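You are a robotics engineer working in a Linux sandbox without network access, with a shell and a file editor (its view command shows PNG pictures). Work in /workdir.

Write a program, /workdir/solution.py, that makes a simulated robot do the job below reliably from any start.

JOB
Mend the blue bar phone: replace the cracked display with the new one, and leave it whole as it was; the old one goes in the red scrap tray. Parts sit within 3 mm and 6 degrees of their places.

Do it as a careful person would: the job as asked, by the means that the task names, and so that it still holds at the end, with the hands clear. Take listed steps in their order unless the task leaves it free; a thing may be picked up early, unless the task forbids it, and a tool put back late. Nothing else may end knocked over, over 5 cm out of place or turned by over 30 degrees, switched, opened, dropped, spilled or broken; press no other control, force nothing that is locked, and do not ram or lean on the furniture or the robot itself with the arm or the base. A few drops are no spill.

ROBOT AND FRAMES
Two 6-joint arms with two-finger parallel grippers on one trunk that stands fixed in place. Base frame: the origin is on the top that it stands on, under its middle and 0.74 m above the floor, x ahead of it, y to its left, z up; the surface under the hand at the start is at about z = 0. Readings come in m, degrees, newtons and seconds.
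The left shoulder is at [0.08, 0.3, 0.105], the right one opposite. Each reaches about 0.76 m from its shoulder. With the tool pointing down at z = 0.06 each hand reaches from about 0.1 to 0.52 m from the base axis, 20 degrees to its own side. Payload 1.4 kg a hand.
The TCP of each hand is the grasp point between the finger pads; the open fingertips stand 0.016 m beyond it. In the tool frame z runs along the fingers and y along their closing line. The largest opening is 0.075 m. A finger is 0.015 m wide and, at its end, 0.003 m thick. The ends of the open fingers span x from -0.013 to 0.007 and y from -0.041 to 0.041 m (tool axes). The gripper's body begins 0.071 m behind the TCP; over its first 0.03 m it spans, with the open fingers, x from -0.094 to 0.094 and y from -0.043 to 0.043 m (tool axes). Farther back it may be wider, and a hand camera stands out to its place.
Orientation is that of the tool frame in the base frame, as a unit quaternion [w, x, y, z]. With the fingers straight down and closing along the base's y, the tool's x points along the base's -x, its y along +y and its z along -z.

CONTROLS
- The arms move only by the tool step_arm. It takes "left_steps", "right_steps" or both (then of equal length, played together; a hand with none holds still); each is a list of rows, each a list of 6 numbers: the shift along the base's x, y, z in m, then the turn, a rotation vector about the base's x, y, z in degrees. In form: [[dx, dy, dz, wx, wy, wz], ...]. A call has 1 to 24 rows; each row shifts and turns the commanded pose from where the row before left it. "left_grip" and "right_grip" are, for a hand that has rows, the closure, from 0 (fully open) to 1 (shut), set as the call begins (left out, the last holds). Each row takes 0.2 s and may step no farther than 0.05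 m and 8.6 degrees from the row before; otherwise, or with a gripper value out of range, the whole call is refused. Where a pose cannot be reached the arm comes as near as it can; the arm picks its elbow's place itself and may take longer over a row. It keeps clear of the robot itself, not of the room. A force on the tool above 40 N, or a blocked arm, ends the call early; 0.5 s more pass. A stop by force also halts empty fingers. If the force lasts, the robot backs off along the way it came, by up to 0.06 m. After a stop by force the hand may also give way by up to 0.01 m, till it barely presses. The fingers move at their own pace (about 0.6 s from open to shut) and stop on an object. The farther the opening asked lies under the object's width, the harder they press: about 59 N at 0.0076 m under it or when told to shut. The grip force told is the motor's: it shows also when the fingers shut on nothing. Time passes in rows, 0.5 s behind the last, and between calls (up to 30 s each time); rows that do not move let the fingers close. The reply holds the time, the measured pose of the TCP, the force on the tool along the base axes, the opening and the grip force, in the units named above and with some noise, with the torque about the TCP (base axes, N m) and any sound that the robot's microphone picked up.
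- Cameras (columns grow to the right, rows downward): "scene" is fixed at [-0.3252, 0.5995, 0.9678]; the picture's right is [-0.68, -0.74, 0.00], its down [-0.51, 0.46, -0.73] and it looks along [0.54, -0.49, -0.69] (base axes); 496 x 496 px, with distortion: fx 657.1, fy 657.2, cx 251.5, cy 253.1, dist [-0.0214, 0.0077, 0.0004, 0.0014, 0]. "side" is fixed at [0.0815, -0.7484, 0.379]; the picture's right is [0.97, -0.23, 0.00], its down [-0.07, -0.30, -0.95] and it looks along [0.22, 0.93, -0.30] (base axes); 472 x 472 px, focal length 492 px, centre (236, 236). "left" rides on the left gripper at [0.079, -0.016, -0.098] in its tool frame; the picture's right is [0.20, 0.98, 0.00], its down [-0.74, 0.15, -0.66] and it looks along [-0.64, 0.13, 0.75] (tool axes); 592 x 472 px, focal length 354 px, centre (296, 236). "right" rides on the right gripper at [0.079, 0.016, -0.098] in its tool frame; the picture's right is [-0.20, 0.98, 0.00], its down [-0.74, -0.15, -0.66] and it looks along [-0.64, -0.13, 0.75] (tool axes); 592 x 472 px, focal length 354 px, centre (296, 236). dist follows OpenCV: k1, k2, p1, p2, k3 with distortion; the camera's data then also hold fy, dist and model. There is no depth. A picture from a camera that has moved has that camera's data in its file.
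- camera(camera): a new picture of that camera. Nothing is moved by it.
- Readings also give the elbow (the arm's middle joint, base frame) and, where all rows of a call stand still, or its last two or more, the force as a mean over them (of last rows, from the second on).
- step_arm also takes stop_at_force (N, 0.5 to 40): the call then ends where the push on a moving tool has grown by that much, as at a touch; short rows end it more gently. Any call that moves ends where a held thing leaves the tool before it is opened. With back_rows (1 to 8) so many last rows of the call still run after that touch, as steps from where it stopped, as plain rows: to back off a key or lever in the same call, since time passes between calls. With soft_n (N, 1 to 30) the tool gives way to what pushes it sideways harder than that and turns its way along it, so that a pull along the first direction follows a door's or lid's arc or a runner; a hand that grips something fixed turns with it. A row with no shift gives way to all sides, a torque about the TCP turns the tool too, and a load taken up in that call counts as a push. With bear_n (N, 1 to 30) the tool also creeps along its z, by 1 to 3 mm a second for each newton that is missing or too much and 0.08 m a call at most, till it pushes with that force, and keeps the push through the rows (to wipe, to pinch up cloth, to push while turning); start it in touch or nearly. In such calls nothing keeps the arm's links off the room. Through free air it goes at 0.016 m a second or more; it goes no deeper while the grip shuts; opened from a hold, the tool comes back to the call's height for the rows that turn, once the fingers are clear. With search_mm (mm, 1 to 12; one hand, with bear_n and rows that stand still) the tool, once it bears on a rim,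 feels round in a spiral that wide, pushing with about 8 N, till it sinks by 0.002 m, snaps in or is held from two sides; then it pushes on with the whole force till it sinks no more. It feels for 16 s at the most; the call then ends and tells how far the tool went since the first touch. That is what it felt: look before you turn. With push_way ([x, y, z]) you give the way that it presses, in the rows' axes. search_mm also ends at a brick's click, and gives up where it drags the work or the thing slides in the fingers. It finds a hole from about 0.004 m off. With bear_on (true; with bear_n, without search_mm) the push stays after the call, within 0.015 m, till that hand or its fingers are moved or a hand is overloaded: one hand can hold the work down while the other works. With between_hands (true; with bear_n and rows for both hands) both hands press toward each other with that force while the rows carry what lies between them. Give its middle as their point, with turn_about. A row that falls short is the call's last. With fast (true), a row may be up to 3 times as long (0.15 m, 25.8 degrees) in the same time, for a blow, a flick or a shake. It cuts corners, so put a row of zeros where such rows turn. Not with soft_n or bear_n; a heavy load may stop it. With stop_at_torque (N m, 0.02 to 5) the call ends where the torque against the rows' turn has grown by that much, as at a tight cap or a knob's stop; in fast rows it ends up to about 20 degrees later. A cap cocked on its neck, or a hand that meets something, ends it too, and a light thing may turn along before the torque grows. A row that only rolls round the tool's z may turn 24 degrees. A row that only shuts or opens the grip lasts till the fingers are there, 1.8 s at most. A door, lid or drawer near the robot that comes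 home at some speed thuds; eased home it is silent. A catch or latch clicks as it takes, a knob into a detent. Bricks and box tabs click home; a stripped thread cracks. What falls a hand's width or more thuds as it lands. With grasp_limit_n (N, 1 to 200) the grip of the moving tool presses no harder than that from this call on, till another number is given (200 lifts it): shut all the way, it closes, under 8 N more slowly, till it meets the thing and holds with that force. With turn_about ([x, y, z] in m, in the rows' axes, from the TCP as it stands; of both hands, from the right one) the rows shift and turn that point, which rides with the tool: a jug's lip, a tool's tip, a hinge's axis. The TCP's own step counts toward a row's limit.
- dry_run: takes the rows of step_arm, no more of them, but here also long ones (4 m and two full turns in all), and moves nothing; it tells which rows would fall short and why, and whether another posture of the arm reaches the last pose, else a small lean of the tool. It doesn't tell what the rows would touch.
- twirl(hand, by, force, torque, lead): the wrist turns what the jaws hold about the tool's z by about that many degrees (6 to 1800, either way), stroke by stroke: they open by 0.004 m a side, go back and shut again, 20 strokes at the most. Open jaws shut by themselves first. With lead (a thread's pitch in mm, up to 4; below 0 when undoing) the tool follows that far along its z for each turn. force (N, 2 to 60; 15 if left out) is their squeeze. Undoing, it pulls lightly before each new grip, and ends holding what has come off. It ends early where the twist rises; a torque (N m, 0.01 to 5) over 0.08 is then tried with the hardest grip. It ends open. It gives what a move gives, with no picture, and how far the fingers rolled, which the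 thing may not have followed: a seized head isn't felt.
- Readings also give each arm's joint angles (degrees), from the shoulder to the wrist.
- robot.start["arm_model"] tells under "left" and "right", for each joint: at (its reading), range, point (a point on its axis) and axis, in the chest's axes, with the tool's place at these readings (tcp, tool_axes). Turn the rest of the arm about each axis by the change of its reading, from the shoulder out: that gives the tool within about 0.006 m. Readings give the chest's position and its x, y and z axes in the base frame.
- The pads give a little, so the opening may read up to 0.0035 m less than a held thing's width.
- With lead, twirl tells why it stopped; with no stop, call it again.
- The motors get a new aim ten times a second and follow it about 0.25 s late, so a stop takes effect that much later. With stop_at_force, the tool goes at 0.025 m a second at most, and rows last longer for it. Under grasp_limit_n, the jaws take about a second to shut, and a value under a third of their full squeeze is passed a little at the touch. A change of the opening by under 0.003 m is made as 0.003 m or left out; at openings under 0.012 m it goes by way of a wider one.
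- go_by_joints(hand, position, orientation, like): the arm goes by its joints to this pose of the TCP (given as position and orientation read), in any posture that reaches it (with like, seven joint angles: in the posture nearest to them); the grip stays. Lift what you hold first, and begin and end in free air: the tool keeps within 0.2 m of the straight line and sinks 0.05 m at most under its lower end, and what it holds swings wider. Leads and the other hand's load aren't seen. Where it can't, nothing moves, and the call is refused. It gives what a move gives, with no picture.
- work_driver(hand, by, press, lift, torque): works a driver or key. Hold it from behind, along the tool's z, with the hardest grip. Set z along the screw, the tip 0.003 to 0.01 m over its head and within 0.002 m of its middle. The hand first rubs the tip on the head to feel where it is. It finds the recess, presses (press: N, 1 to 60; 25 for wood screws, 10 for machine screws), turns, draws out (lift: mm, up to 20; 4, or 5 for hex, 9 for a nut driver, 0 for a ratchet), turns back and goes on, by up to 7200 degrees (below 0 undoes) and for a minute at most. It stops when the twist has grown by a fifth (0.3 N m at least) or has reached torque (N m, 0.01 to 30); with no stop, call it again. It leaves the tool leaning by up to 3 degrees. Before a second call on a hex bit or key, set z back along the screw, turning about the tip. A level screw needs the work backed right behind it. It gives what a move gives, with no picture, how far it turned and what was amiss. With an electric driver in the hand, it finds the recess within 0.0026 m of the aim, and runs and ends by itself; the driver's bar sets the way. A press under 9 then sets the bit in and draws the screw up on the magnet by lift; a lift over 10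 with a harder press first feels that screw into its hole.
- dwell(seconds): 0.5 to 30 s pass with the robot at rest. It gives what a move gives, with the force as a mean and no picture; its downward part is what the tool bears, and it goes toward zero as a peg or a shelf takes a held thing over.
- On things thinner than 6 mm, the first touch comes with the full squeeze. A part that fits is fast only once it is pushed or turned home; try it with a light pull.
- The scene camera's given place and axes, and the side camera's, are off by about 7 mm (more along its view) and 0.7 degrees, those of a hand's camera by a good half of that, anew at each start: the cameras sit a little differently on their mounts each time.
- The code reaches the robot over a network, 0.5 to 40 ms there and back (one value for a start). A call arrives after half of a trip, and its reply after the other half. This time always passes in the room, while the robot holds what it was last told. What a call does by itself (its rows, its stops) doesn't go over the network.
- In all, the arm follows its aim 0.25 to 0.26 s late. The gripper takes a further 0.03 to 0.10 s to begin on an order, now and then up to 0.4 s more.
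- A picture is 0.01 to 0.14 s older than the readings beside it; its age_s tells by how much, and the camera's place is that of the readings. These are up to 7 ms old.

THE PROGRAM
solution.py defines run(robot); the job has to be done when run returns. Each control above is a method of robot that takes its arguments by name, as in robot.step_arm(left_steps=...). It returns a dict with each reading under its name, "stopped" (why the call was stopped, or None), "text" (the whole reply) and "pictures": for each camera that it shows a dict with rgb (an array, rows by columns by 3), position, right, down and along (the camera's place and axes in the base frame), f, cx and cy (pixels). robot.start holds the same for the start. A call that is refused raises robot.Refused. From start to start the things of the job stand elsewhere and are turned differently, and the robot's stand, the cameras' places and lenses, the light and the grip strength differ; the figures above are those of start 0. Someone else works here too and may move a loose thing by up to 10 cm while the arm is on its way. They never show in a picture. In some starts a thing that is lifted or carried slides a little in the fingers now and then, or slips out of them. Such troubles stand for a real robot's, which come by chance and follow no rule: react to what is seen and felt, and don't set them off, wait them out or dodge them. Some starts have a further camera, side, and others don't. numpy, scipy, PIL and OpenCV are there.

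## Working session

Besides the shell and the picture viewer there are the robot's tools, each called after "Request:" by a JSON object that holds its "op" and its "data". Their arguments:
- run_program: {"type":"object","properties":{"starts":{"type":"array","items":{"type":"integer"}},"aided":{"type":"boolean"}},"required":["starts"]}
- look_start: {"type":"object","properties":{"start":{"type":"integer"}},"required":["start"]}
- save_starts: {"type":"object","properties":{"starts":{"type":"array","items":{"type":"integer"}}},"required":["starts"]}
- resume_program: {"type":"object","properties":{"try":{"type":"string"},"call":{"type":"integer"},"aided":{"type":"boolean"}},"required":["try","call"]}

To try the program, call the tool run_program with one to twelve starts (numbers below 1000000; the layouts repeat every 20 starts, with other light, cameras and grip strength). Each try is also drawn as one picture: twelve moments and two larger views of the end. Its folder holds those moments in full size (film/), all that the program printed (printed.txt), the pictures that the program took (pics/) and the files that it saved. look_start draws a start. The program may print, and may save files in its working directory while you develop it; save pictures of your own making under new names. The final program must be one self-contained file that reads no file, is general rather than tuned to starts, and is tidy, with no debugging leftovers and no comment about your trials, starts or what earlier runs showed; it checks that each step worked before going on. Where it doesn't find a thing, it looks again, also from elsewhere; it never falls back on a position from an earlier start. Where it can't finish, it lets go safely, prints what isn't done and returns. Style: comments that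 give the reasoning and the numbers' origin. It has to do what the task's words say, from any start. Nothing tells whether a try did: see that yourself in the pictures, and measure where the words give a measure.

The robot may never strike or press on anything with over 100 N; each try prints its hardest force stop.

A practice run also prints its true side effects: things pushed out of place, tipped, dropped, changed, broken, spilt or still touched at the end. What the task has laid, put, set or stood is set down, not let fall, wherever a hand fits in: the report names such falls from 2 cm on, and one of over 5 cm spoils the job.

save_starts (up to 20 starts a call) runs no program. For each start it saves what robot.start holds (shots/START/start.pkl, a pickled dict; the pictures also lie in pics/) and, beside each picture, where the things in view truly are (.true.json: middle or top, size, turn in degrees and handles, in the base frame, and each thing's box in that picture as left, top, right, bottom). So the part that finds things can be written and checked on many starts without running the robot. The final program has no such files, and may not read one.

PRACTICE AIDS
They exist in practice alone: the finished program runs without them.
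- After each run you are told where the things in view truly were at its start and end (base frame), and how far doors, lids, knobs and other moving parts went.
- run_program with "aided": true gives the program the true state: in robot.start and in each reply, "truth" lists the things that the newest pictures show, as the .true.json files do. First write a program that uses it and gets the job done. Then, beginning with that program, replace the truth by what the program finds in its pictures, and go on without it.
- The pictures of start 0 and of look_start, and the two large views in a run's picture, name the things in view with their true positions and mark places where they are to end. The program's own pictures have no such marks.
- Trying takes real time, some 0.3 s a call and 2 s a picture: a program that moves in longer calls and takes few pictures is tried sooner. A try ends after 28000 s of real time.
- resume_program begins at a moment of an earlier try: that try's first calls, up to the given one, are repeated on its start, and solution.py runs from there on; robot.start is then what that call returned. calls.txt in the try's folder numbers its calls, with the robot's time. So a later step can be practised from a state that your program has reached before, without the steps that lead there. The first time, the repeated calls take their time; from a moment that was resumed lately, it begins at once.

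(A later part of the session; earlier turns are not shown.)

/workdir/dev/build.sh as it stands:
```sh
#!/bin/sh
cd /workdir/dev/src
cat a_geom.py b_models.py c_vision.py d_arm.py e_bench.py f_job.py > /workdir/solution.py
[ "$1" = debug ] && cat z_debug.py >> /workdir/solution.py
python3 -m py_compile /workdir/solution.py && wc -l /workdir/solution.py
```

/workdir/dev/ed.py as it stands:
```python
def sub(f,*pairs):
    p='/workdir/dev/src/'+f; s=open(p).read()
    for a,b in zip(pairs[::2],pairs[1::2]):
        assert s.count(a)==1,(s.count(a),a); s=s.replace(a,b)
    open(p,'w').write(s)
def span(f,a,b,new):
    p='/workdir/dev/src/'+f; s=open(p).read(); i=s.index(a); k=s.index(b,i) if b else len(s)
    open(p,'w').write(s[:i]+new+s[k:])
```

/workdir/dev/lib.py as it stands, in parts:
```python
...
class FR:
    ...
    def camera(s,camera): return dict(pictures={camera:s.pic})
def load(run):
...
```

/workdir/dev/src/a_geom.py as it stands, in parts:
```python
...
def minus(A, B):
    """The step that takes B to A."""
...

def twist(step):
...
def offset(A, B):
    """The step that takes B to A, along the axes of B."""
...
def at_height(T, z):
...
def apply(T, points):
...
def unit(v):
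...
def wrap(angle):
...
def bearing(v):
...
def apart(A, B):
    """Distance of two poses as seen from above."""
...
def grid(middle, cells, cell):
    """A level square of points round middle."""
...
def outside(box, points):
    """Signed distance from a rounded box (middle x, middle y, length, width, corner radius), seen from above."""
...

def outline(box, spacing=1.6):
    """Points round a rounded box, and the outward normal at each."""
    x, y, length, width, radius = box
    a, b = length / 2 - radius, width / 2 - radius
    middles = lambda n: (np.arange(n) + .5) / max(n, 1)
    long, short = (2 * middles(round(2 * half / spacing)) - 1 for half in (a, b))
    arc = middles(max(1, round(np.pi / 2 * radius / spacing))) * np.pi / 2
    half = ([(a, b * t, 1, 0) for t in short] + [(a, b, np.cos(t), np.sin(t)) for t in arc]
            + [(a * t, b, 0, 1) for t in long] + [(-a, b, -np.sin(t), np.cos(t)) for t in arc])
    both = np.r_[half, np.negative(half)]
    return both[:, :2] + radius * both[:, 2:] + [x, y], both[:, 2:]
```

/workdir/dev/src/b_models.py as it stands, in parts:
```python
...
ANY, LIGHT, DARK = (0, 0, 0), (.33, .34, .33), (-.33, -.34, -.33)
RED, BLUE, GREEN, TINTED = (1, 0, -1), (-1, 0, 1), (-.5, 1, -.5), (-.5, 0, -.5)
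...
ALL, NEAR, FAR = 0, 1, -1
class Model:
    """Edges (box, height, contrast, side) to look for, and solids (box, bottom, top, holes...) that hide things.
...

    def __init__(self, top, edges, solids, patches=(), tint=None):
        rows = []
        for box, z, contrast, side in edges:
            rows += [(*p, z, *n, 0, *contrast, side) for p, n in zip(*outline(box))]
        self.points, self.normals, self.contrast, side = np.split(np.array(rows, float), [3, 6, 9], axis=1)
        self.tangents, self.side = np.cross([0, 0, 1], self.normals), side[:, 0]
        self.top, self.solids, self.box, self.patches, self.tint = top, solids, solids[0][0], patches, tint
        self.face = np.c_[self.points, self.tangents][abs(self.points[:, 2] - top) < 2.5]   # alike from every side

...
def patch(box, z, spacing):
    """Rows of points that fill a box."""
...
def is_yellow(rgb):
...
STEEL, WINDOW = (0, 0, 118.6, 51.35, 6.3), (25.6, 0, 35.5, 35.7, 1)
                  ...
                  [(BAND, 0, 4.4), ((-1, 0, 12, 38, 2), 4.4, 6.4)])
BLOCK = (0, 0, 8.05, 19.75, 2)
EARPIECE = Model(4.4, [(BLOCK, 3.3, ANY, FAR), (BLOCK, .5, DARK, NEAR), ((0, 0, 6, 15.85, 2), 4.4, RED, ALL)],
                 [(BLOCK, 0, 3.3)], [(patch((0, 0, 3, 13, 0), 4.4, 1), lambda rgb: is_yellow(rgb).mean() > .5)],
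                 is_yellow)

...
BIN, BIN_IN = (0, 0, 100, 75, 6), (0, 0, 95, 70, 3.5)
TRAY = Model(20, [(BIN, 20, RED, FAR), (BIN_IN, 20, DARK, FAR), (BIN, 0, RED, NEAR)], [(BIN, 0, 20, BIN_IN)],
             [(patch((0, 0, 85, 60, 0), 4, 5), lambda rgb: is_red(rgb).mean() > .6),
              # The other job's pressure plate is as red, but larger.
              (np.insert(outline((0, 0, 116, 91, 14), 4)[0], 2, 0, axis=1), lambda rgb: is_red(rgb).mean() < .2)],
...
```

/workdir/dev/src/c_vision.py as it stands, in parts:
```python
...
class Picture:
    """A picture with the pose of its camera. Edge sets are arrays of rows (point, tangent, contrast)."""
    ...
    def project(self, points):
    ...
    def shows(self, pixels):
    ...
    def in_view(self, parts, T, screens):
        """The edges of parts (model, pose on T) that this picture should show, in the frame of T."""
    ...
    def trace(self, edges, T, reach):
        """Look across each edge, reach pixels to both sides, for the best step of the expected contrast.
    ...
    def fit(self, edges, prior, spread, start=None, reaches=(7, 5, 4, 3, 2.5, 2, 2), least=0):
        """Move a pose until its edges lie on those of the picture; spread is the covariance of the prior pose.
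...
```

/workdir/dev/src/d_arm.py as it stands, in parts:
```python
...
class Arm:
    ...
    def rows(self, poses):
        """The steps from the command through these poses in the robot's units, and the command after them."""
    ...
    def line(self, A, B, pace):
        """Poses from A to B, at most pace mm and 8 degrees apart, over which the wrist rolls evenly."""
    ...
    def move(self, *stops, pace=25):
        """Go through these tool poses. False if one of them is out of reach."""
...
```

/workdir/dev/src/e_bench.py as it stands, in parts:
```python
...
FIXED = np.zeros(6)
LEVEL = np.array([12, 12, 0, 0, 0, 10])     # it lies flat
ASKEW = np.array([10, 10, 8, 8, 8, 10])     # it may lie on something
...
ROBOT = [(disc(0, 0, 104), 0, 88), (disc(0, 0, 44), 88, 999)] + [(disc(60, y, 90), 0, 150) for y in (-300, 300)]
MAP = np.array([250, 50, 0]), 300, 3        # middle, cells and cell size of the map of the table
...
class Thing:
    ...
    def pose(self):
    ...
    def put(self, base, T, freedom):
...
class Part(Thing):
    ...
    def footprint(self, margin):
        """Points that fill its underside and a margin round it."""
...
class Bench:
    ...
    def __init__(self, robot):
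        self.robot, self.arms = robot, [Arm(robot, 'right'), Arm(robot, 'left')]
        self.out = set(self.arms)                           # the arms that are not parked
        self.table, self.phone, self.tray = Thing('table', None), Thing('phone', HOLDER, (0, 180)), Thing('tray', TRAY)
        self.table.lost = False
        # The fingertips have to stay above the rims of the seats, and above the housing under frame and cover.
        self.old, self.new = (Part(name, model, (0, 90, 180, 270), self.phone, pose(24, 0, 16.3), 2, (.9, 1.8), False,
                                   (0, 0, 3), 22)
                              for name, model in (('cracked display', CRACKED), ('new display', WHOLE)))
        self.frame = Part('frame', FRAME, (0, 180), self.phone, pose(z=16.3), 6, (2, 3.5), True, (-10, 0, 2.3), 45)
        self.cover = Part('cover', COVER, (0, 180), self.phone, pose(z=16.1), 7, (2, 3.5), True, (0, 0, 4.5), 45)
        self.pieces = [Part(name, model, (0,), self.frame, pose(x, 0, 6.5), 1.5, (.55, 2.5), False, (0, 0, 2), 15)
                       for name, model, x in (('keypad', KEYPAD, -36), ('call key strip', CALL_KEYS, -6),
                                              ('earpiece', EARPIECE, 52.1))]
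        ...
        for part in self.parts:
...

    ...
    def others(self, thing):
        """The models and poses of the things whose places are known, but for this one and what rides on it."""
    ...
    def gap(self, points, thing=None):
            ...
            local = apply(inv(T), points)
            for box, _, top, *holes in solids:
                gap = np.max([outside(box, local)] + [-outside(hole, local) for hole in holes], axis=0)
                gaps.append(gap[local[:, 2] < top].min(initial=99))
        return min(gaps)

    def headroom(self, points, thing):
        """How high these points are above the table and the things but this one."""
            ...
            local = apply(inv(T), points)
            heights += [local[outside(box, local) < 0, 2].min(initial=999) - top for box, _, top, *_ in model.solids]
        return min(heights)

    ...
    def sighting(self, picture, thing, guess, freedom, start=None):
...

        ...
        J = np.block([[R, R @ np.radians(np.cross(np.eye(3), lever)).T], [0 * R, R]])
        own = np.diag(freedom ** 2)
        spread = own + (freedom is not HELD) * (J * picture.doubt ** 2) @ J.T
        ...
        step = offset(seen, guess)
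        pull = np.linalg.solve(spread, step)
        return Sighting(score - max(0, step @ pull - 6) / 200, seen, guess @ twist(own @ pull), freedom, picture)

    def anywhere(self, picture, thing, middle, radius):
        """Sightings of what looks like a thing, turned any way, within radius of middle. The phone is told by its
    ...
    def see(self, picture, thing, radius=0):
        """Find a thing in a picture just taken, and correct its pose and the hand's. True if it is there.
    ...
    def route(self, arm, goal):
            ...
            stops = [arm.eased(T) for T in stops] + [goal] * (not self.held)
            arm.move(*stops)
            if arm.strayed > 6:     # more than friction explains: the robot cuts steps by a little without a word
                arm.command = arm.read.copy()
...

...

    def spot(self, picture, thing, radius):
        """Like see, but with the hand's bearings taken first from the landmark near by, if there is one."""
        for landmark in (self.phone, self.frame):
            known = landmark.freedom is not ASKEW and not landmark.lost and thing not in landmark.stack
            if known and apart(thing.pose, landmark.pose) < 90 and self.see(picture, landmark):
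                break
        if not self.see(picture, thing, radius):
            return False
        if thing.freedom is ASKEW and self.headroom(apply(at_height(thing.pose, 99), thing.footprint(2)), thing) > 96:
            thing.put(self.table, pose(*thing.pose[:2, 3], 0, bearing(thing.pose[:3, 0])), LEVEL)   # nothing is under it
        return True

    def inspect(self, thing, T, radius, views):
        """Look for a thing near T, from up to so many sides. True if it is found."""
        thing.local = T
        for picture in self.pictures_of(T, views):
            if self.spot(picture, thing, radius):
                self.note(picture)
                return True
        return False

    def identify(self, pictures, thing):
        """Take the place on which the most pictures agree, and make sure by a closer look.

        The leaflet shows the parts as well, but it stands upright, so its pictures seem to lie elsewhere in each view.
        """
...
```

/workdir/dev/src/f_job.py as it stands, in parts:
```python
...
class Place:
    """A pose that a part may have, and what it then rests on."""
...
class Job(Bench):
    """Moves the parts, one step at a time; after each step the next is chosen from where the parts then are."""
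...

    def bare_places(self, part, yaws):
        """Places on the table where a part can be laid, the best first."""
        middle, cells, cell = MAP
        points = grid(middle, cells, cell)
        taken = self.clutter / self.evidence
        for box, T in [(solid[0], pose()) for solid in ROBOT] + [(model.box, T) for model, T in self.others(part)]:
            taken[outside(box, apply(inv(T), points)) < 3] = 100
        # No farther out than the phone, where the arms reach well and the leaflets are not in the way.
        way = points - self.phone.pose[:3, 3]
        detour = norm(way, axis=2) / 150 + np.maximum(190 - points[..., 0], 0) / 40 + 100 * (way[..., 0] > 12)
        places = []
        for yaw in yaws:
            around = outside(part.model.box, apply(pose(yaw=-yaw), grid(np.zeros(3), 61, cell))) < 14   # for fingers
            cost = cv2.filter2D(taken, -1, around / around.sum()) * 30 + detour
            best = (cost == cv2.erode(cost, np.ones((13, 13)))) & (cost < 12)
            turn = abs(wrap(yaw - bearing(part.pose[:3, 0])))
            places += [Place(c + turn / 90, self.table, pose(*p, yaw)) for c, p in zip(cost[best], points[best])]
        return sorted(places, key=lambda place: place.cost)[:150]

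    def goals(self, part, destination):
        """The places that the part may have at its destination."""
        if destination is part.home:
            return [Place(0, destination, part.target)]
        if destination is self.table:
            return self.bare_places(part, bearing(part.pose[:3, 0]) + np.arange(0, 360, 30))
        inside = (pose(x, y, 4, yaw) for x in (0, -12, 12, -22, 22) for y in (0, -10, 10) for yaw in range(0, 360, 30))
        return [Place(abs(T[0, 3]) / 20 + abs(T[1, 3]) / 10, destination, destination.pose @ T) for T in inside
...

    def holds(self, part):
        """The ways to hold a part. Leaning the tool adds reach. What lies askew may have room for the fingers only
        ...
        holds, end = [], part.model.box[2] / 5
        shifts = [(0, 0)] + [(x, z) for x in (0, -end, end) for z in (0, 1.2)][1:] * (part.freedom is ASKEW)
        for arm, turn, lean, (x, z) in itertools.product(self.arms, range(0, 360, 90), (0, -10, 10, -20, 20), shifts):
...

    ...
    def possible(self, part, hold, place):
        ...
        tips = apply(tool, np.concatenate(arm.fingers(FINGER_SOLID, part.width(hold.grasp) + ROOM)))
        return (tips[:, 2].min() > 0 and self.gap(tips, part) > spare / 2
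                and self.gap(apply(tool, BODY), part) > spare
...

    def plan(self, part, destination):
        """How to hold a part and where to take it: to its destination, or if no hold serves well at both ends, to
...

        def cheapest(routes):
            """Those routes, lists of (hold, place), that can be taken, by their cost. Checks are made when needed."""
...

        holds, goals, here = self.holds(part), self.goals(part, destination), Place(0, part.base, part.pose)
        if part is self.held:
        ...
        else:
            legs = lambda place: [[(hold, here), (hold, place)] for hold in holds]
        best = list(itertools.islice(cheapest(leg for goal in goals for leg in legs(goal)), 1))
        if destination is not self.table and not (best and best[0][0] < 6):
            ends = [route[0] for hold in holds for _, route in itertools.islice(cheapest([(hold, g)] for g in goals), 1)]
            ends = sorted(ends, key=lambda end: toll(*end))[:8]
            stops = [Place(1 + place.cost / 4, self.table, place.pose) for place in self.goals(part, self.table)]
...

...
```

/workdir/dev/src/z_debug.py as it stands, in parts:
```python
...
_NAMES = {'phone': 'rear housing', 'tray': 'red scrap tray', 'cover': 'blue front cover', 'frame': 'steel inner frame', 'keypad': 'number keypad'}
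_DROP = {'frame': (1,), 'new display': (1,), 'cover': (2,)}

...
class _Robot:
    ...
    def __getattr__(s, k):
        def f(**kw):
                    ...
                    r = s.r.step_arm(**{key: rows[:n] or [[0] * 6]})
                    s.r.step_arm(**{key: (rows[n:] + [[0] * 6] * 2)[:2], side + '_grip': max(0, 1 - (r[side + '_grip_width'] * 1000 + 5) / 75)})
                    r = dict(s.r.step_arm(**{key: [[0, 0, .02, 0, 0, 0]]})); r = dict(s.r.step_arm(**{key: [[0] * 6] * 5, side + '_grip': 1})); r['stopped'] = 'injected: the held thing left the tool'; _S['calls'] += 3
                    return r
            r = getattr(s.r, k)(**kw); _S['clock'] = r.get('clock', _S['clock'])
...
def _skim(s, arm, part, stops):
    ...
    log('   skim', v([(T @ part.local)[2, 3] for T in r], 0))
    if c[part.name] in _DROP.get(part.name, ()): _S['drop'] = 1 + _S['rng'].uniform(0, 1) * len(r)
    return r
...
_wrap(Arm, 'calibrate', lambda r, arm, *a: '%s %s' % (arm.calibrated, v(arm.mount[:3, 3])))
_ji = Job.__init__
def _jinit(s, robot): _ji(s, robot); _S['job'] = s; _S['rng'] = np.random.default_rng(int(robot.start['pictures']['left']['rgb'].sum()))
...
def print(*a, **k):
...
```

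View /tmp/m.png

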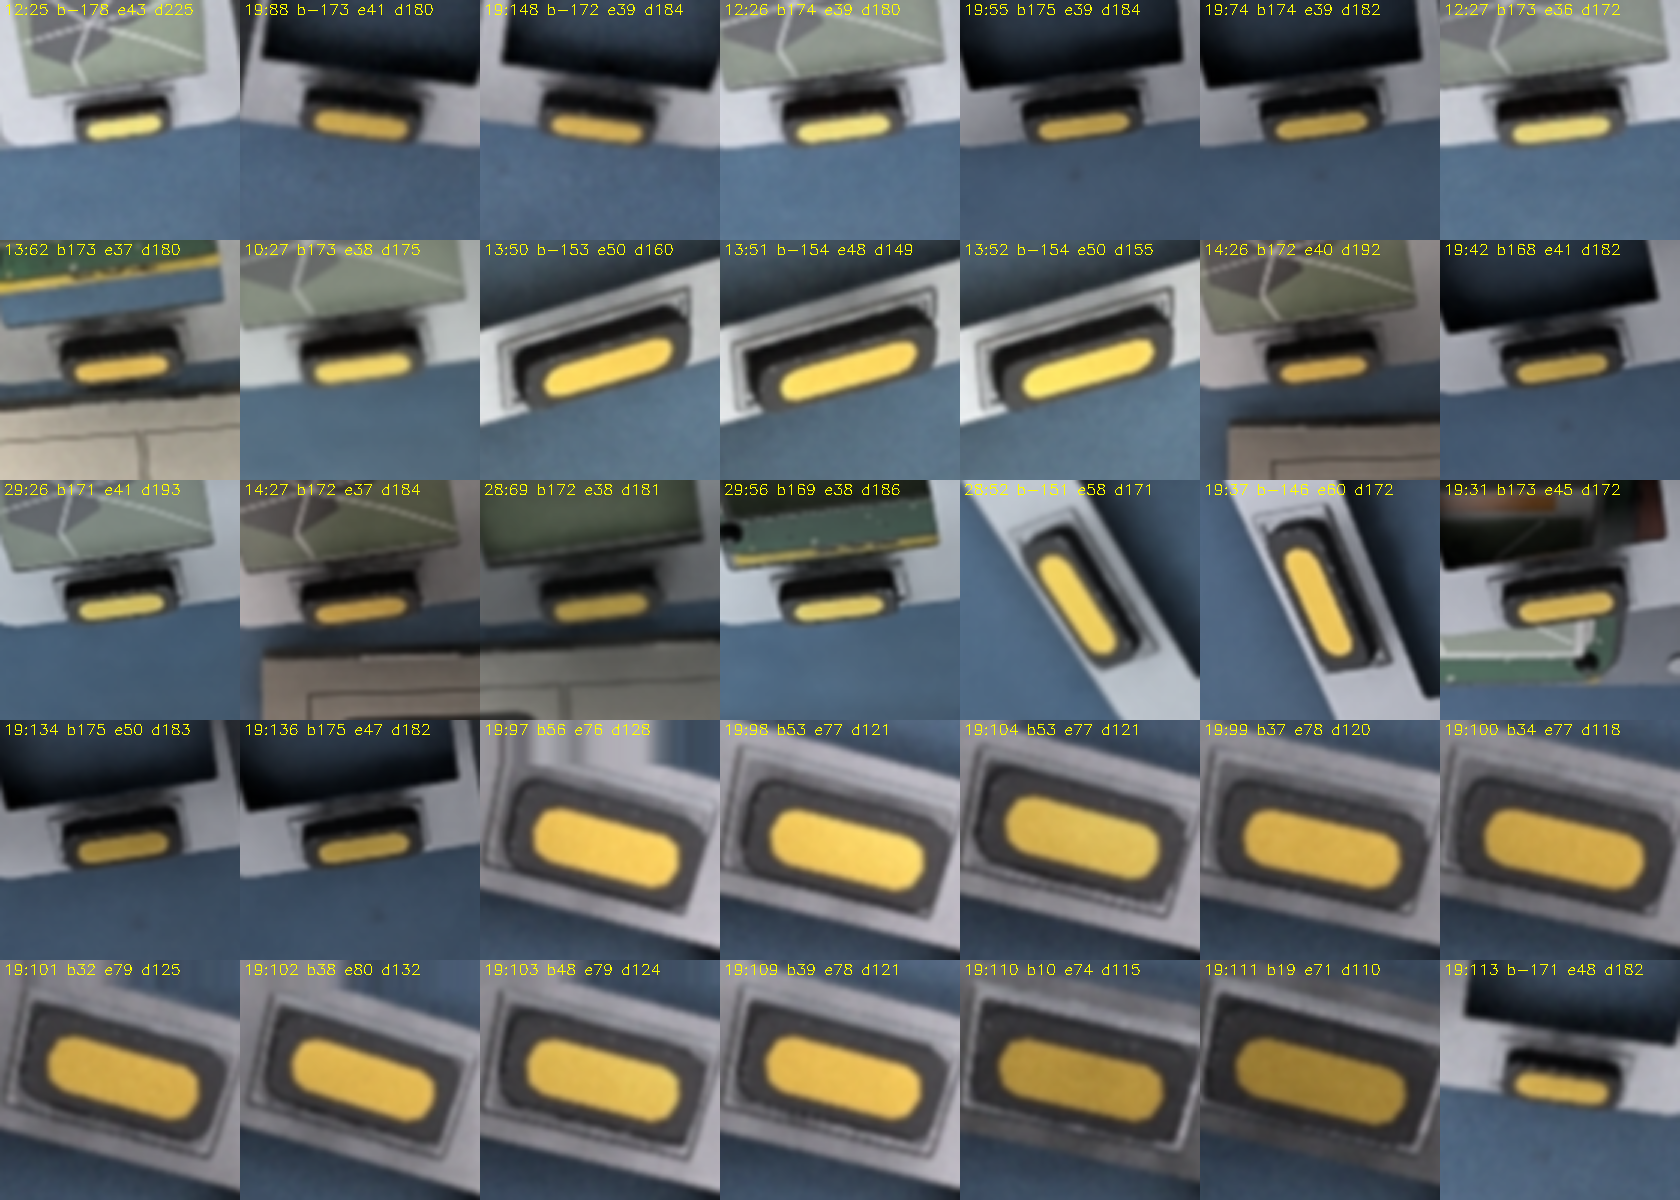

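```bash
cd /workdir/dev; cat > t23.py <<'E'
exec(open('/workdir/dev/lib.py').read())
from scipy.optimize import least_squares
np.set_printoptions(precision=2)
V=[]
for r,n,d,T,eye in pickle.load(open('/tmp/ear.pkl','rb')):
    p=Picture.__new__(Picture); p.__dict__.update(d); V.append((r,n,p,T,eye))
def fitgroup(q,contrast,side,rad,reaches=(4,3,2,2)):
    q=np.array(q,float) # x,len,wid,z
    for reach in reaches:
        A=[];b=[];W=[]
        for r,n,p,T,eye in V:
            m=Model(5,[((q[0],0,q[1],q[2],rad),q[3],contrast,side)],[(BLOCK,0,1)])
            facing=(unit(eye-m.points)*m.normals).sum(1)
            keep=np.select([m.side==NEAR,m.side==FAR],[facing>.15,facing<-.02],True)&p.shows(p.project(apply(T,m.points)))
            if keep.sum()<3: continue
            e=np.c_[m.points,m.tangents,m.contrast][keep]; N=m.normals[keep]
            f,a,w=p.trace(e,T,reach); uv=p.project(apply(T,e[:,:3])); miss=((f-uv)*a).sum(1)
            def d(v): return ((p.project(apply(T,e[:,:3]+v*.01))-uv)*a).sum(1)/.01
            sx,sy=np.sign(e[:,0]-q[0])[:,None],np.sign(e[:,1])[:,None]
            A.append(np.c_[d(np.array([1,0,0.])),d(sx*[.5,0,0]),d(sy*[0,.5,0]),d(np.array([0,0,1.]))]); b.append(miss); W.append(w)
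        A,b,W=map(np.concatenate,(A,b,W)); x=np.zeros(4)
        for _ in range(10):
            w=W/(1+((b-A@x)/.8)**2); x=np.linalg.solve(A.T*w@A+1e-2*np.eye(4),A.T*w@b)
        q+=x; res=b-A@x
    print(q,'found %.2f'%np.mean((W>0)&(abs(res)<1)),'sd %.2f'%(1.5*np.median(abs(res[W>0]))),'cov',np.sqrt(np.diag(inv(A.T*w@A+1e-2*np.eye(4)))))
print('pill');fitgroup((0,4.6,15.3,4.4),RED,ALL,2.1)
print('pill far');fitgroup((0,4.6,15.3,4.4),RED,FAR,2.1)
print('pill near');fitgroup((0,4.6,15.3,4.4),RED,NEAR,2.1)
print('block far');fitgroup((0,8,19.8,4),ANY,FAR,2)
print('block far dark');fitgroup((0,8,19.8,4),DARK,FAR,2)
print('block foot');fitgroup((0,8,19.8,.5),DARK,NEAR,2)
print('block top near');fitgroup((0,8,19.8,4),LIGHT,NEAR,2)
E
python3 t23.py
```

```text
pill
[ 0.26  5.58 15.59  4.46] found 0.86 sd 0.57 cov [0.02 0.04 0.06 0.03]
pill far
[ 0.34  5.05 15.43  4.79] found 0.95 sd 0.46 cov [0.03 0.08 0.08 0.07]
pill near
[-0.11  4.8  15.45  4.27] found 0.91 sd 0.46 cov [0.05 0.15 0.14 0.11]
block far
[ 0.1   8.   20.26  3.14] found 0.85 sd 0.71 cov [0.03 0.08 0.08 0.07]
block far dark
[ 0.18  7.65 19.5   4.34] found 0.68 sd 0.82 cov [0.03 0.08 0.08 0.08]
block foot
[ 0.28  8.12 19.69  0.45] found 0.95 sd 0.42 cov [0.04 0.12 0.12 0.1 ]
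block top near
[ 0.08  9.61 20.52  5.99] found 0.62 sd 0.78 cov [0.05 0.16 0.19 0.12]
```

```bash
cd /workdir/dev; cat > t24.py <<'E'
exec(open('/workdir/dev/lib.py').read())
np.set_printoptions(precision=2)
V=[]
for r,n,d,T,eye in pickle.load(open('/tmp/ear.pkl','rb')):
    p=Picture.__new__(Picture); p.__dict__.update(d); V.append((r,n,p,T,eye))
_o=outline
def test(name,edges,sp):
    global outline
    outline=lambda b,spacing=sp:_o(b,spacing)
    m=Model(4.4,edges,[(BLOCK,0,3.3)]); R=[]
    for r,n,p,T,eye in V:
        e=p.in_view([(m,I)],T,[]); S=np.diag(ASKEW**2.)
        X,s=p.fit(e,T,S); X,s=p.fit(p.in_view([(m,I)],X,[]),T,S,X,(4,3,2,2)); R.append([s,len(e),*offset(X,T)])
    R=np.array(R); print(name,'score pct',np.percentile(R[:,0],[0,5,25,50]),'n',R[:,1].min(),'med',np.median(R[:,2:],0),'sd',R[:,2:].std(0),'max',abs(R[:,2:]).max(0))
B=(0,0,8.1,19.8,2)
test('old',[(BLOCK,3.3,ANY,FAR),(BLOCK,.5,DARK,NEAR),((0,0,6,15.85,2),4.4,RED,ALL)],1.6)
for sp in(1.6,1):
  P=(0,0,5.2,15.5,2.1)
  test('all',[(B,3.3,ANY,FAR),(B,.5,DARK,NEAR),(P,4.5,RED,ALL)],sp)
  test('all nofar',[(B,.5,DARK,NEAR),(P,4.5,RED,ALL)],sp)
  P=(0,0,4.9,15.45,2.1)
  test('split',[(B,3.3,ANY,FAR),(B,.5,DARK,NEAR),(P,4.75,RED,FAR),(P,4.3,RED,NEAR)],sp)
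E
python3 t24.py
```

```text
old score pct [0.51 0.65 0.76 0.92] n 41.0 med [-0.12 -0.09  0.15 -0.05  1.34  0.16] sd [1.23 0.74 1.76 2.17 2.77 1.31] max [3.84 3.71 4.34 7.34 6.99 3.29]
all score pct [0.76 0.78 0.87 0.93] n 41.0 med [-0.21 -0.04  0.87 -0.18 -0.77 -0.33] sd [1.17 0.63 1.44 1.51 4.66 0.9 ] max [3.7  2.58 4.1  3.19 9.65 2.46]
all nofar score pct [0.9  0.95 0.97 1.  ] n 24.0 med [-0.09 -0.05  0.82  0.07 -5.37 -0.24] sd [1.33 0.78 1.68 1.55 3.64 1.03] max [4.   3.02 5.1  3.84 9.69 3.57]
split score pct [0.77 0.81 0.9  0.95] n 28.0 med [-0.2  -0.07  0.66 -0.33  0.86 -0.03] sd [1.11 0.45 1.42 1.63 3.94 1.07] max [3.27 1.44 3.88 5.15 9.94 3.6 ]
all score pct [0.73 0.77 0.88 0.93] n 63.0 med [-0.44 -0.09  0.98 -0.59 -0.5  -0.4 ] sd [1.38 0.68 1.59 1.84 5.09 1.11] max [ 3.74  2.78  4.39  6.27 10.19  3.59]
all nofar score pct [0.91 0.92 0.97 1.  ] n 36.0 med [-0.17 -0.06  1.02 -0.04 -5.76 -0.27] sd [1.44 0.86 1.8  1.84 3.98 1.2 ] max [ 4.15  3.74  5.07  3.75 11.55  4.31]
split score pct [0.74 0.79 0.89 0.96] n 46.0 med [-0.7  -0.06  1.06 -0.49  1.26 -0.15] sd [1.44 0.54 1.53 1.94 4.2  0.99] max [ 4.39  2.42  4.55  6.51 10.5   2.5 ]
```

```bash
cd /workdir/runs; grep -v "reaches\|route str\|would fall\|nudge" 026_start18/log.txt | sed -n '/INJECT/,$p' | cut -c1-175 | head -20; cat 026_start18/printed.txt; cd ../dev; cp -r src src_026
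```

```text
 100   186    INJECT drop at row 7 of 24
 103   186 MISHAP the right arm: injected: the held thing left the tool
 103   186 inspect  frame (224 -78 0.0 y4 t0.4) 140.0 3.0
 104   186 park  right
 109   212    #29 see phone NO 0.60/0.40/25 (204 -129 0.0 y-1 t0.0) derr [0.0 0.0 0.0 0.0 0.0 0.0] true(206 -130 8 y0 t0)
 109   212    #29 see frame ok 0.99/0.86/46 (223 -86 5.0 y-6 t24.2) derr [-2.0 2.3 -2.9 1.2 0.7 -0.2] true(227 -89 0 y-5 t26)
 109   212 park  left
again: the right arm: injected: the held thing left the tool
stopped: the hands cannot bring the frame to the table
not done: frame to table, call key strip to frame, keypad to frame, earpiece to frame, cracked display to tray, new display to phone, frame to phone, cover to phone
calls 111 pics 29 clock 225 cpu 41 real 288
```

```bash
cd /workdir/dev; cat > /tmp/e1.py <<'E'
exec(open('/workdir/dev/ed.py').read())
sub('b_models.py',
"def __init__(self, top, edges, solids, patches=(), tint=None):","def __init__(self, top, edges, solids, patches=(), tint=None, spacing=1.6):",
"for p, n in zip(*outline(box))]","for p, n in zip(*outline(box, spacing))]",
"""BLOCK = (0, 0, 8.05, 19.75, 2)
EARPIECE = Model(4.4, [(BLOCK, 3.3, ANY, FAR), (BLOCK, .5, DARK, NEAR), ((0, 0, 6, 15.85, 2), 4.4, RED, ALL)],
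                 [(BLOCK, 0, 3.3)], [(patch((0, 0, 3, 13, 0), 4.4, 1), lambda rgb: is_yellow(rgb).mean() > .5)],
                 is_yellow)""",
"""BLOCK = (0, 0, 8.1, 19.8, 2)
EARPIECE = Model(4.5, [(BLOCK, .5, DARK, NEAR), ((0, 0, 5.2, 15.5, 2.1), 4.5, RED, ALL)], [(BLOCK, 0, 3.3)],
                 [(patch((0, 0, 3, 13, 0), 4.5, 1), lambda rgb: is_yellow(rgb).mean() > .5)], is_yellow, 1)""",
"""TRAY = Model(20, [(BIN, 20, RED, FAR), (BIN_IN, 20, DARK, FAR), (BIN, 0, RED, NEAR)], [(BIN, 0, 20, BIN_IN)],
""","""TRAY = Model(20, [(BIN, 20, RED, FAR), (BIN_IN, 20, DARK, FAR), (BIN, 0, RED, NEAR)],
             [(BIN, 0, 20, BIN_IN), (BIN, 0, 4)],
""",
"""        self.face = np.c_""","""        # The narrower a thing, the less a picture tells of its tilt and its distance, so these are left as they are.
        across, along = np.minimum(np.divide(self.box[2:4], 35), 1) ** 2
        self.small = min(across, along) < 1
        self.trust = np.array([1, 1, .01 if self.small else 1, along, across, 1])
        self.face = np.c_""")
sub('a_geom.py',"def outline(box, spacing=1.6):","def outline(box, spacing):",
'''def outline(''','''def outside_solid(solid, points):
    """The same for a solid (box, bottom, top, holes...)."""
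    return np.max([outside(solid[0], points)] + [-outside(hole, points) for hole in solid[3:]], axis=0)


def outline(''')
sub('e_bench.py',
"""            for box, _, top, *holes in solids:
                gap = np.max([outside(box, local)] + [-outside(hole, local) for hole in holes], axis=0)
                gaps.append(gap[local[:, 2] < top].min(initial=99))
""","""            gaps += [outside_solid(solid, local)[local[:, 2] < solid[2]].min(initial=99) for solid in solids]
""",
"heights += [local[outside(box, local) < 0, 2].min(initial=999) - top for box, _, top, *_ in model.solids]",
"heights += [local[outside_solid(solid, local) < 0, 2].min(initial=999) - solid[2] for solid in model.solids]",
"own = np.diag(freedom ** 2)","own = np.diag((freedom * thing.model.trust) ** 2)",
"""        pull = np.linalg.solve(spread, step)
""","""        pull = np.linalg.solve(spread, step)
        if thing.freedom is ASKEW and thing.turns[1:] and abs(offset(seen, thing.pose)[5]) > 90:
            score -= .1                                     # a short fall hardly turns a thing round
""",
"(2, 3.5), True, (-10, 0, 2.3), 45)","(2, 3.5), True, (22, 0, 2.3), 45)",
"        # The fingertips have to stay above the rims of the seats, and above the housing under frame and cover.\n",
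"""        # The fingertips have to stay above the rims of the seats, and above the housing under frame and cover. The
        # frame is held beside its window, where fingers that lose it do not sweep the keys off.
""",
"""            arm.move(*stops)
            if arm.strayed""","""            arm.move(*stops, pace=10 if self.held is self.frame else 25)    # its pieces lie loose
            if arm.strayed""")
span('e_bench.py','    def spot(','    def inspect(','''    def spot(self, picture, thing, radius):
        """Like see, but with the hand's bearings taken first from the landmark near by, if there is one. A fallen
        thing may hide much of that, so both are looked at again once it is known what hides what."""
        for reach in (radius, 0)[:1 + (thing.freedom is ASKEW)]:
            for landmark in (self.phone, self.frame):
                known = landmark.freedom is not ASKEW and not landmark.lost and thing not in landmark.stack
                if known and apart(thing.pose, landmark.pose) < 90 and self.see(picture, landmark):
                    break
            if not self.see(picture, thing, reach):
                return False
            if thing.freedom is ASKEW:
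                self.bed(thing, picture.camera[:3, 3])
        return True

    def bed(self, part, eye):
        """Make use of what a part may lie on. A small one lies where the line of sight comes down on something, give
        or take the rims on the frame, which are 1 mm high. With nothing under it, a part lies level on the table."""
        if part.model.small:
            ray, points = (part.pose[:3, 3] - eye) / (eye[2] - part.pose[2, 3]), part.footprint(-1)
            poses = (pose(*ray * drop) @ part.pose for drop in itertools.count(-6, .25))
            part.put(part.base, next(T for T in poses if self.headroom(apply(T, points), part) < .7), ASKEW)
        if self.headroom(apply(at_height(part.pose, 99), part.footprint(2)), part) > 96:
            part.put(self.table, pose(*part.pose[:2, 3], 0, bearing(part.pose[:3, 0])), LEVEL)

''')
E
python3 /tmp/e1.py; grep -n "outline(" src/*.py
```

```text
src/a_geom.py:107:def outline(box, spacing):
src/b_models.py:21:            rows += [(*p, z, *n, 0, *contrast, side) for p, n in zip(*outline(box, spacing))]
src/b_models.py:112:              (np.insert(outline((0, 0, 116, 91, 14), 4)[0], 2, 0, axis=1), lambda rgb: is_red(rgb).mean() < .2)],
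```

```bash
cd /workdir/dev; cat > /tmp/e2.py <<'E'
exec(open('/workdir/dev/ed.py').read())
sub('b_models.py',
"""        across, along = np.minimum(np.divide(self.box[2:4], 35), 1) ** 2
        self.small = min(across, along) < 1
        self.trust = np.array([1, 1, .01 if self.small else 1, along, across, 1])
""","""        long, wide = np.minimum(np.divide(self.box[2:4], 35), 1) ** 2
        self.small = long < 1
        self.trust = np.array([1, 1, .01 if self.small else 1, wide, long, 1])
""")
span('f_job.py','    def bare_places(','    def goals(','''    def bare_places(self, part, yaws):
        """Places on the table where a part can be laid, the best first.

        The frame has the first choice: with its loose pieces it should go the shortest way, and turn the least.
        """
        middle, cells, cell = MAP
        points = grid(middle, cells, cell)
        taken = self.clutter / self.evidence
        boxes = [(solid[0], pose()) for solid in ROBOT] + [(model.box, T) for model, T in self.others(part)]
        if part is self.cover and self.frame.base is self.phone:
            boxes += [(STEEL, place.pose) for place in self.goals(self.frame, self.table)[:1]]
        for box, T in boxes:
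            taken[outside(box, apply(inv(T), points)) < 3] = 100
        # No farther out than the phone, where the arms reach well and the leaflets are not in the way.
        way, care = points - self.phone.pose[:3, 3], 3 if part is self.frame else 1
        detour = care * norm(way, axis=2) / 150 + np.maximum(190 - points[..., 0], 0) / 40 + 100 * (way[..., 0] > 12)
        places = []
        for yaw in yaws:
            around = outside(part.model.box, apply(pose(yaw=-yaw), grid(np.zeros(3), 61, cell))) < 14   # for fingers
            cost = cv2.filter2D(taken, -1, around / around.sum()) * 30 + detour
            best = (cost == cv2.erode(cost, np.ones((13, 13)))) & (cost < 12)
            turn = care * abs(wrap(yaw - bearing(part.pose[:3, 0])))
            places += [Place(c + turn / 90, self.table, pose(*p, yaw)) for c, p in zip(cost[best], points[best])]
        return sorted(places, key=lambda place: place.cost)[:150]

''')
sub('f_job.py',
"""    def holds(self, part):""","""    def holds(self, part, askew):""",
"[1:] * (part.freedom is ASKEW)","[1:] * askew",
"holds, goals, here = self.holds(part), self.goals(part, destination), Place(0, part.base, part.pose)",
"goals, here = self.goals(part, destination), Place(0, part.base, part.pose)",
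"""            legs = lambda place: [[""","""            holds = self.holds(part, part.freedom is ASKEW)
            legs = lambda place: [[""",
"""            ends = [route[0] for hold in holds for _, route in itertools.islice(cheapest([(hold, g)] for g in goals), 1)]
""","""            ends = [route[0] for hold in self.holds(part, False)
                    for _, route in itertools.islice(cheapest([(hold, goal)] for goal in goals), 1)]
""",
"""        return (tips[:, 2].min() > 0 and""","""        tips[:, 2] += 2 * (part.freedom is ASKEW)           # they may be stopped a little short by what lies below
        return (tips[:, 2].min() > 0 and""")
E
python3 /tmp/e2.py
cat > t25.py <<'E'
exec(open('/workdir/dev/lib.py').read())
from scipy.optimize import linprog
def rest(j,part,x,y,yaw):
    P=np.r_[part.footprint(0),np.c_[outline(part.model.box,3)[0],np.zeros(len(outline(part.model.box,3)[0]))]]; T=pose(x,y,0,yaw)
    for _ in range(3):
        W=apply(T,P); h=np.zeros(len(P))
        for m,X in j.others(part):
            for s in m.solids: h=np.maximum(h,(outside_solid(s,apply(inv(X),W))<0)*(s[2]+X[2,3]))
        r=linprog([1,-8*(part is j.frame),0],-np.c_[np.ones(len(P)),P[:,:2]],-h,bounds=[(None,None)]*3); a,b,c=r.x
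        T=pose(x,y,a,yaw)@twist(np.r_[0,0,0,np.degrees(np.arctan(c)),-np.degrees(np.arctan(b)),0])
    return T
rng=np.random.default_rng(0)
for px,py in((356,-130),(206,-130),(306,220)):
  for dx,dy in [(0,d) for d in(-75,-60,-50,-43,-35,-25,-12,12,25,35,43,50,60,75)]+[(-30,0),(-58,0),(-80,0),(-40,40),(-60,-50)]:
    j=Job(FR()); j.reaches=lambda *a:True; j.clutter[:]=0
    j.phone.put(j.table,pose(px,py),FIXED); j.cover.put(j.table,pose(px,py+200),LEVEL)
    T=rest(j,j.frame,px+dx,py+dy,rng.normal(0,4)); j.frame.put(j.table,T,ASKEW); t=time.time()
    try: h,pl=j.plan(j.frame,j.table); s='%s c%.1f g%s -> %s'%(h.arm.side,h.cost,h.grasp[:3,3].round(),(pl.pose[:2,3]-[px,py]).round())
    except Failure: s='FAIL'
    print(px,py,dx,dy,'z%.0f tilt'%T[2,3],minus(T,I)[3:5].round(),s,'%.1fs'%(time.time()-t))
E
python3 t25.py
```

```text
356 -130 0 -75 z4 tilt [8. 0.] right c1.2 g[22.  0. 20.] -> [ -1. -93.] 0.3s
356 -130 0 -60 z7 tilt [16. -0.] right c0.0 g[22.  0. 18.] -> [ -1. -93.] 0.2s
356 -130 0 -50 z10 tilt [19. -1.] right c0.0 g[22.  0. 18.] -> [ -1. -93.] 0.2s
356 -130 0 -43 z12 tilt [25.  0.] right c0.0 g[22.  0. 18.] -> [ -1. -93.] 0.3s
356 -130 0 -35 z15 tilt [19. -0.] right c0.0 g[22.  0. 18.] -> [ -1. -93.] 0.2s
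356 -130 0 -25 z20 tilt [18. -3.] right c0.0 g[22.  0. 18.] -> [ -1. -93.] 0.3s
356 -130 0 -12 z21 tilt [ 0. -5.] right c0.0 g[22.  0. 18.] -> [ -1. -96.] 0.2s
356 -130 0 12 z21 tilt [ 0. -5.] right c0.0 g[22.  0. 18.] -> [ -1. -96.] 0.3s
356 -130 0 25 z19 tilt [-18.  -3.] right c1.0 g[-2.  0. 18.] -> [ -1. -93.] 0.2s
356 -130 0 35 z15 tilt [-21.  -1.] right c1.0 g[19.  0. 19.] -> [ -1. -96.] 0.2s
356 -130 0 43 z12 tilt [-25.   1.] right c2.0 g[-4.  0. 19.] -> [ -1. -93.] 0.3s
356 -130 0 50 z9 tilt [-19.  -0.] right c1.0 g[19.  0. 19.] -> [ -1. -93.] 0.2s
356 -130 0 60 z8 tilt [-14.  -1.] right c1.0 g[-2.  0. 18.] -> [ -1. -99.] 0.3s
356 -130 0 75 z4 tilt [-8.  0.] right c1.2 g[22.  0. 20.] -> [ -1. -93.] 0.3s
356 -130 -30 0 z19 tilt [-0. -5.] right c0.0 g[22.  0. 18.] -> [ -1. -96.] 0.2s
356 -130 -58 0 z18 tilt [  1. -16.] right c0.0 g[22.  0. 18.] -> [ -1. -96.] 0.2s
356 -130 -80 0 z12 tilt [ -0. -12.] right c0.0 g[22.  0. 18.] -> [ -1. -93.] 0.3s
356 -130 -40 40 z12 tilt [-18.  -3.] right c0.0 g[22.  0. 18.] -> [ -1. -93.] 0.3s
356 -130 -60 -50 z9 tilt [16. -2.] right c0.0 g[22.  0. 18.] -> [ -1. -93.] 0.3s
206 -130 0 -75 z4 tilt [9. 0.] right c1.0 g[46.  0. 18.] -> [ -1. -96.] 0.3s
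206 -130 0 -60 z7 tilt [16. -0.] right c0.0 g[22.  0. 18.] -> [-1. 93.] 0.3s
206 -130 0 -50 z10 tilt [18. -1.] right c0.0 g[22.  0. 18.] -> [-1. 96.] 0.3s
206 -130 0 -43 z12 tilt [25. -1.] right c0.0 g[22.  0. 18.] -> [-1. 96.] 0.3s
206 -130 0 -35 z15 tilt [20. -1.] right c0.0 g[22.  0. 18.] -> [-1. 93.] 0.3s
206 -130 0 -25 z19 tilt [19. -3.] right c0.0 g[22.  0. 18.] -> [-1. 96.] 0.2s
206 -130 0 -12 z21 tilt [ 0. -5.] right c0.0 g[22.  0. 18.] -> [-1. 93.] 0.3s
206 -130 0 12 z21 tilt [-0. -5.] right c0.0 g[22.  0. 18.] -> [-1. 96.] 0.2s
206 -130 0 25 z19 tilt [-19.  -3.] right c0.0 g[22.  0. 18.] -> [-1. 96.] 0.3s
206 -130 0 35 z15 tilt [-20.  -1.] right c0.0 g[22.  0. 18.] -> [-1. 93.] 0.3s
206 -130 0 43 z12 tilt [-25.  -0.] right c0.0 g[22.  0. 18.] -> [-1. 93.] 0.3s
206 -130 0 50 z10 tilt [-18.  -1.] right c0.0 g[22.  0. 18.] -> [-1. 96.] 0.3s
206 -130 0 60 z7 tilt [-16.   0.] right c0.0 g[22.  0. 18.] -> [-1. 93.] 0.3s
206 -130 0 75 z4 tilt [-8.  0.] right c1.0 g[46.  0. 18.] -> [ -1. -93.] 0.3s
206 -130 -30 0 z19 tilt [ 0. -5.] right c0.0 g[22.  0. 18.] -> [-1. 93.] 0.3s
206 -130 -58 0 z17 tilt [  0. -16.] right c0.0 g[22.  0. 18.] -> [-1. 93.] 0.3s
206 -130 -80 0 z12 tilt [  0. -12.] right c0.0 g[22.  0. 18.] -> [-1. 93.] 0.3s
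206 -130 -40 40 z12 tilt [-18.  -3.] right c0.0 g[22.  0. 18.] -> [-1. 93.] 0.3s
206 -130 -60 -50 z9 tilt [17. -1.] right c0.0 g[22.  0. 18.] -> [-1. 93.] 0.3s
306 220 0 -75 z4 tilt [9. 0.] left c1.0 g[-2.  0. 18.] -> [ 1. 97.] 0.2s
306 220 0 -60 z8 tilt [15. -0.] left c0.0 g[22.  0. 18.] -> [ 1. 97.] 0.2s
306 220 0 -50 z10 tilt [21. -1.] left c0.0 g[22.  0. 18.] -> [ 1. 97.] 0.2s
306 220 0 -43 z12 tilt [21. -1.] left c0.0 g[22.  0. 18.] -> [ 1. 97.] 0.3s
306 220 0 -35 z15 tilt [21. -1.] left c0.0 g[22.  0. 18.] -> [ 1. 97.] 0.2s
306 220 0 -25 z19 tilt [18. -3.] left c0.0 g[22.  0. 18.] -> [ 1. 97.] 0.2s
306 220 0 -12 z21 tilt [ 0. -5.] left c0.0 g[22.  0. 18.] -> [ 1. 94.] 0.2s
306 220 0 12 z21 tilt [-0. -5.] left c0.0 g[22.  0. 18.] -> [ 1. 94.] 0.2s
306 220 0 25 z20 tilt [-18.  -2.] left c0.0 g[22.  0. 18.] -> [  1. 100.] 0.2s
306 220 0 35 z15 tilt [-20.   1.] left c0.0 g[22.  0. 18.] -> [  1. 100.] 0.2s
306 220 0 43 z12 tilt [-21.   1.] left c0.0 g[22.  0. 18.] -> [  1. 100.] 0.3s
306 220 0 50 z10 tilt [-21.  -1.] left c0.0 g[22.  0. 18.] -> [ 1. 97.] 0.2s
306 220 0 60 z7 tilt [-16.  -0.] left c0.0 g[22.  0. 18.] -> [ 1. 94.] 0.2s
306 220 0 75 z4 tilt [-8. -0.] left c1.0 g[46.  0. 18.] -> [ 1. 97.] 0.2s
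306 220 -30 0 z19 tilt [-0. -5.] left c0.0 g[22.  0. 18.] -> [ 1. 94.] 0.3s
306 220 -58 0 z17 tilt [  0. -16.] left c0.0 g[22.  0. 18.] -> [ 1. 97.] 0.2s
306 220 -80 0 z12 tilt [ -1. -12.] left c0.0 g[22.  0. 18.] -> [ 1. 97.] 0.3s
306 220 -40 40 z12 tilt [-20.  -2.] left c0.0 g[22.  0. 18.] -> [ 1. 94.] 0.2s
306 220 -60 -50 z9 tilt [16. -2.] left c0.0 g[22.  0. 18.] -> [ 1. 94.] 0.3s
```

```bash
cd /workdir/dev; cat > /tmp/e3.py <<'E'
exec(open('/workdir/dev/ed.py').read())
span('z_debug.py',"                    s.r.step_arm(**{key: (rows[n:]","                    return r","""                    s.r.step_arm(**{key: [[0] * 6], side + '_grip': max(0, 1 - (r[side + '_grip_width'] * 1000 + 4) / 75)})
                    r = dict(s.r.step_arm(**{key: rows[n:n + 1] + [[0] * 6] * 4, side + '_grip': 1})); r['stopped'] = 'injected: the held thing left the tool'; _S['calls'] += 2
""")
sub('z_debug.py',"_DROP = {'frame': (1,), 'new display': (1,), 'cover': (2,)}","_DROP = {'frame': (1,)}\n_OUT = []",
"_S['drop'] = 1 + _S['rng'].uniform(0, 1) * len(r)","_S['drop'] = 1 + _S['rng'].uniform(.2, .9) * sum(len(arm.line(A, B, 10 if part is s.frame else 25)) for A, B in zip(r, r[1:]))",
"_ji = Job.__init__","""_td = Job.to_do
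def _todo(s):
    r = _td(s)
    if s.frame.base is s.table and s.frame.freedom is LEVEL:
        for p in s.pieces:
            if p.name in _OUT:
                if p.base is s.table: _OUT.remove(p.name)
                else: return [(p, s.table)] + r
    return r
Job.to_do = _todo
_ji = Job.__init__""")
E
python3 /tmp/e3.py; ./build.sh debug
```

```text
1483 /workdir/solution.py
```

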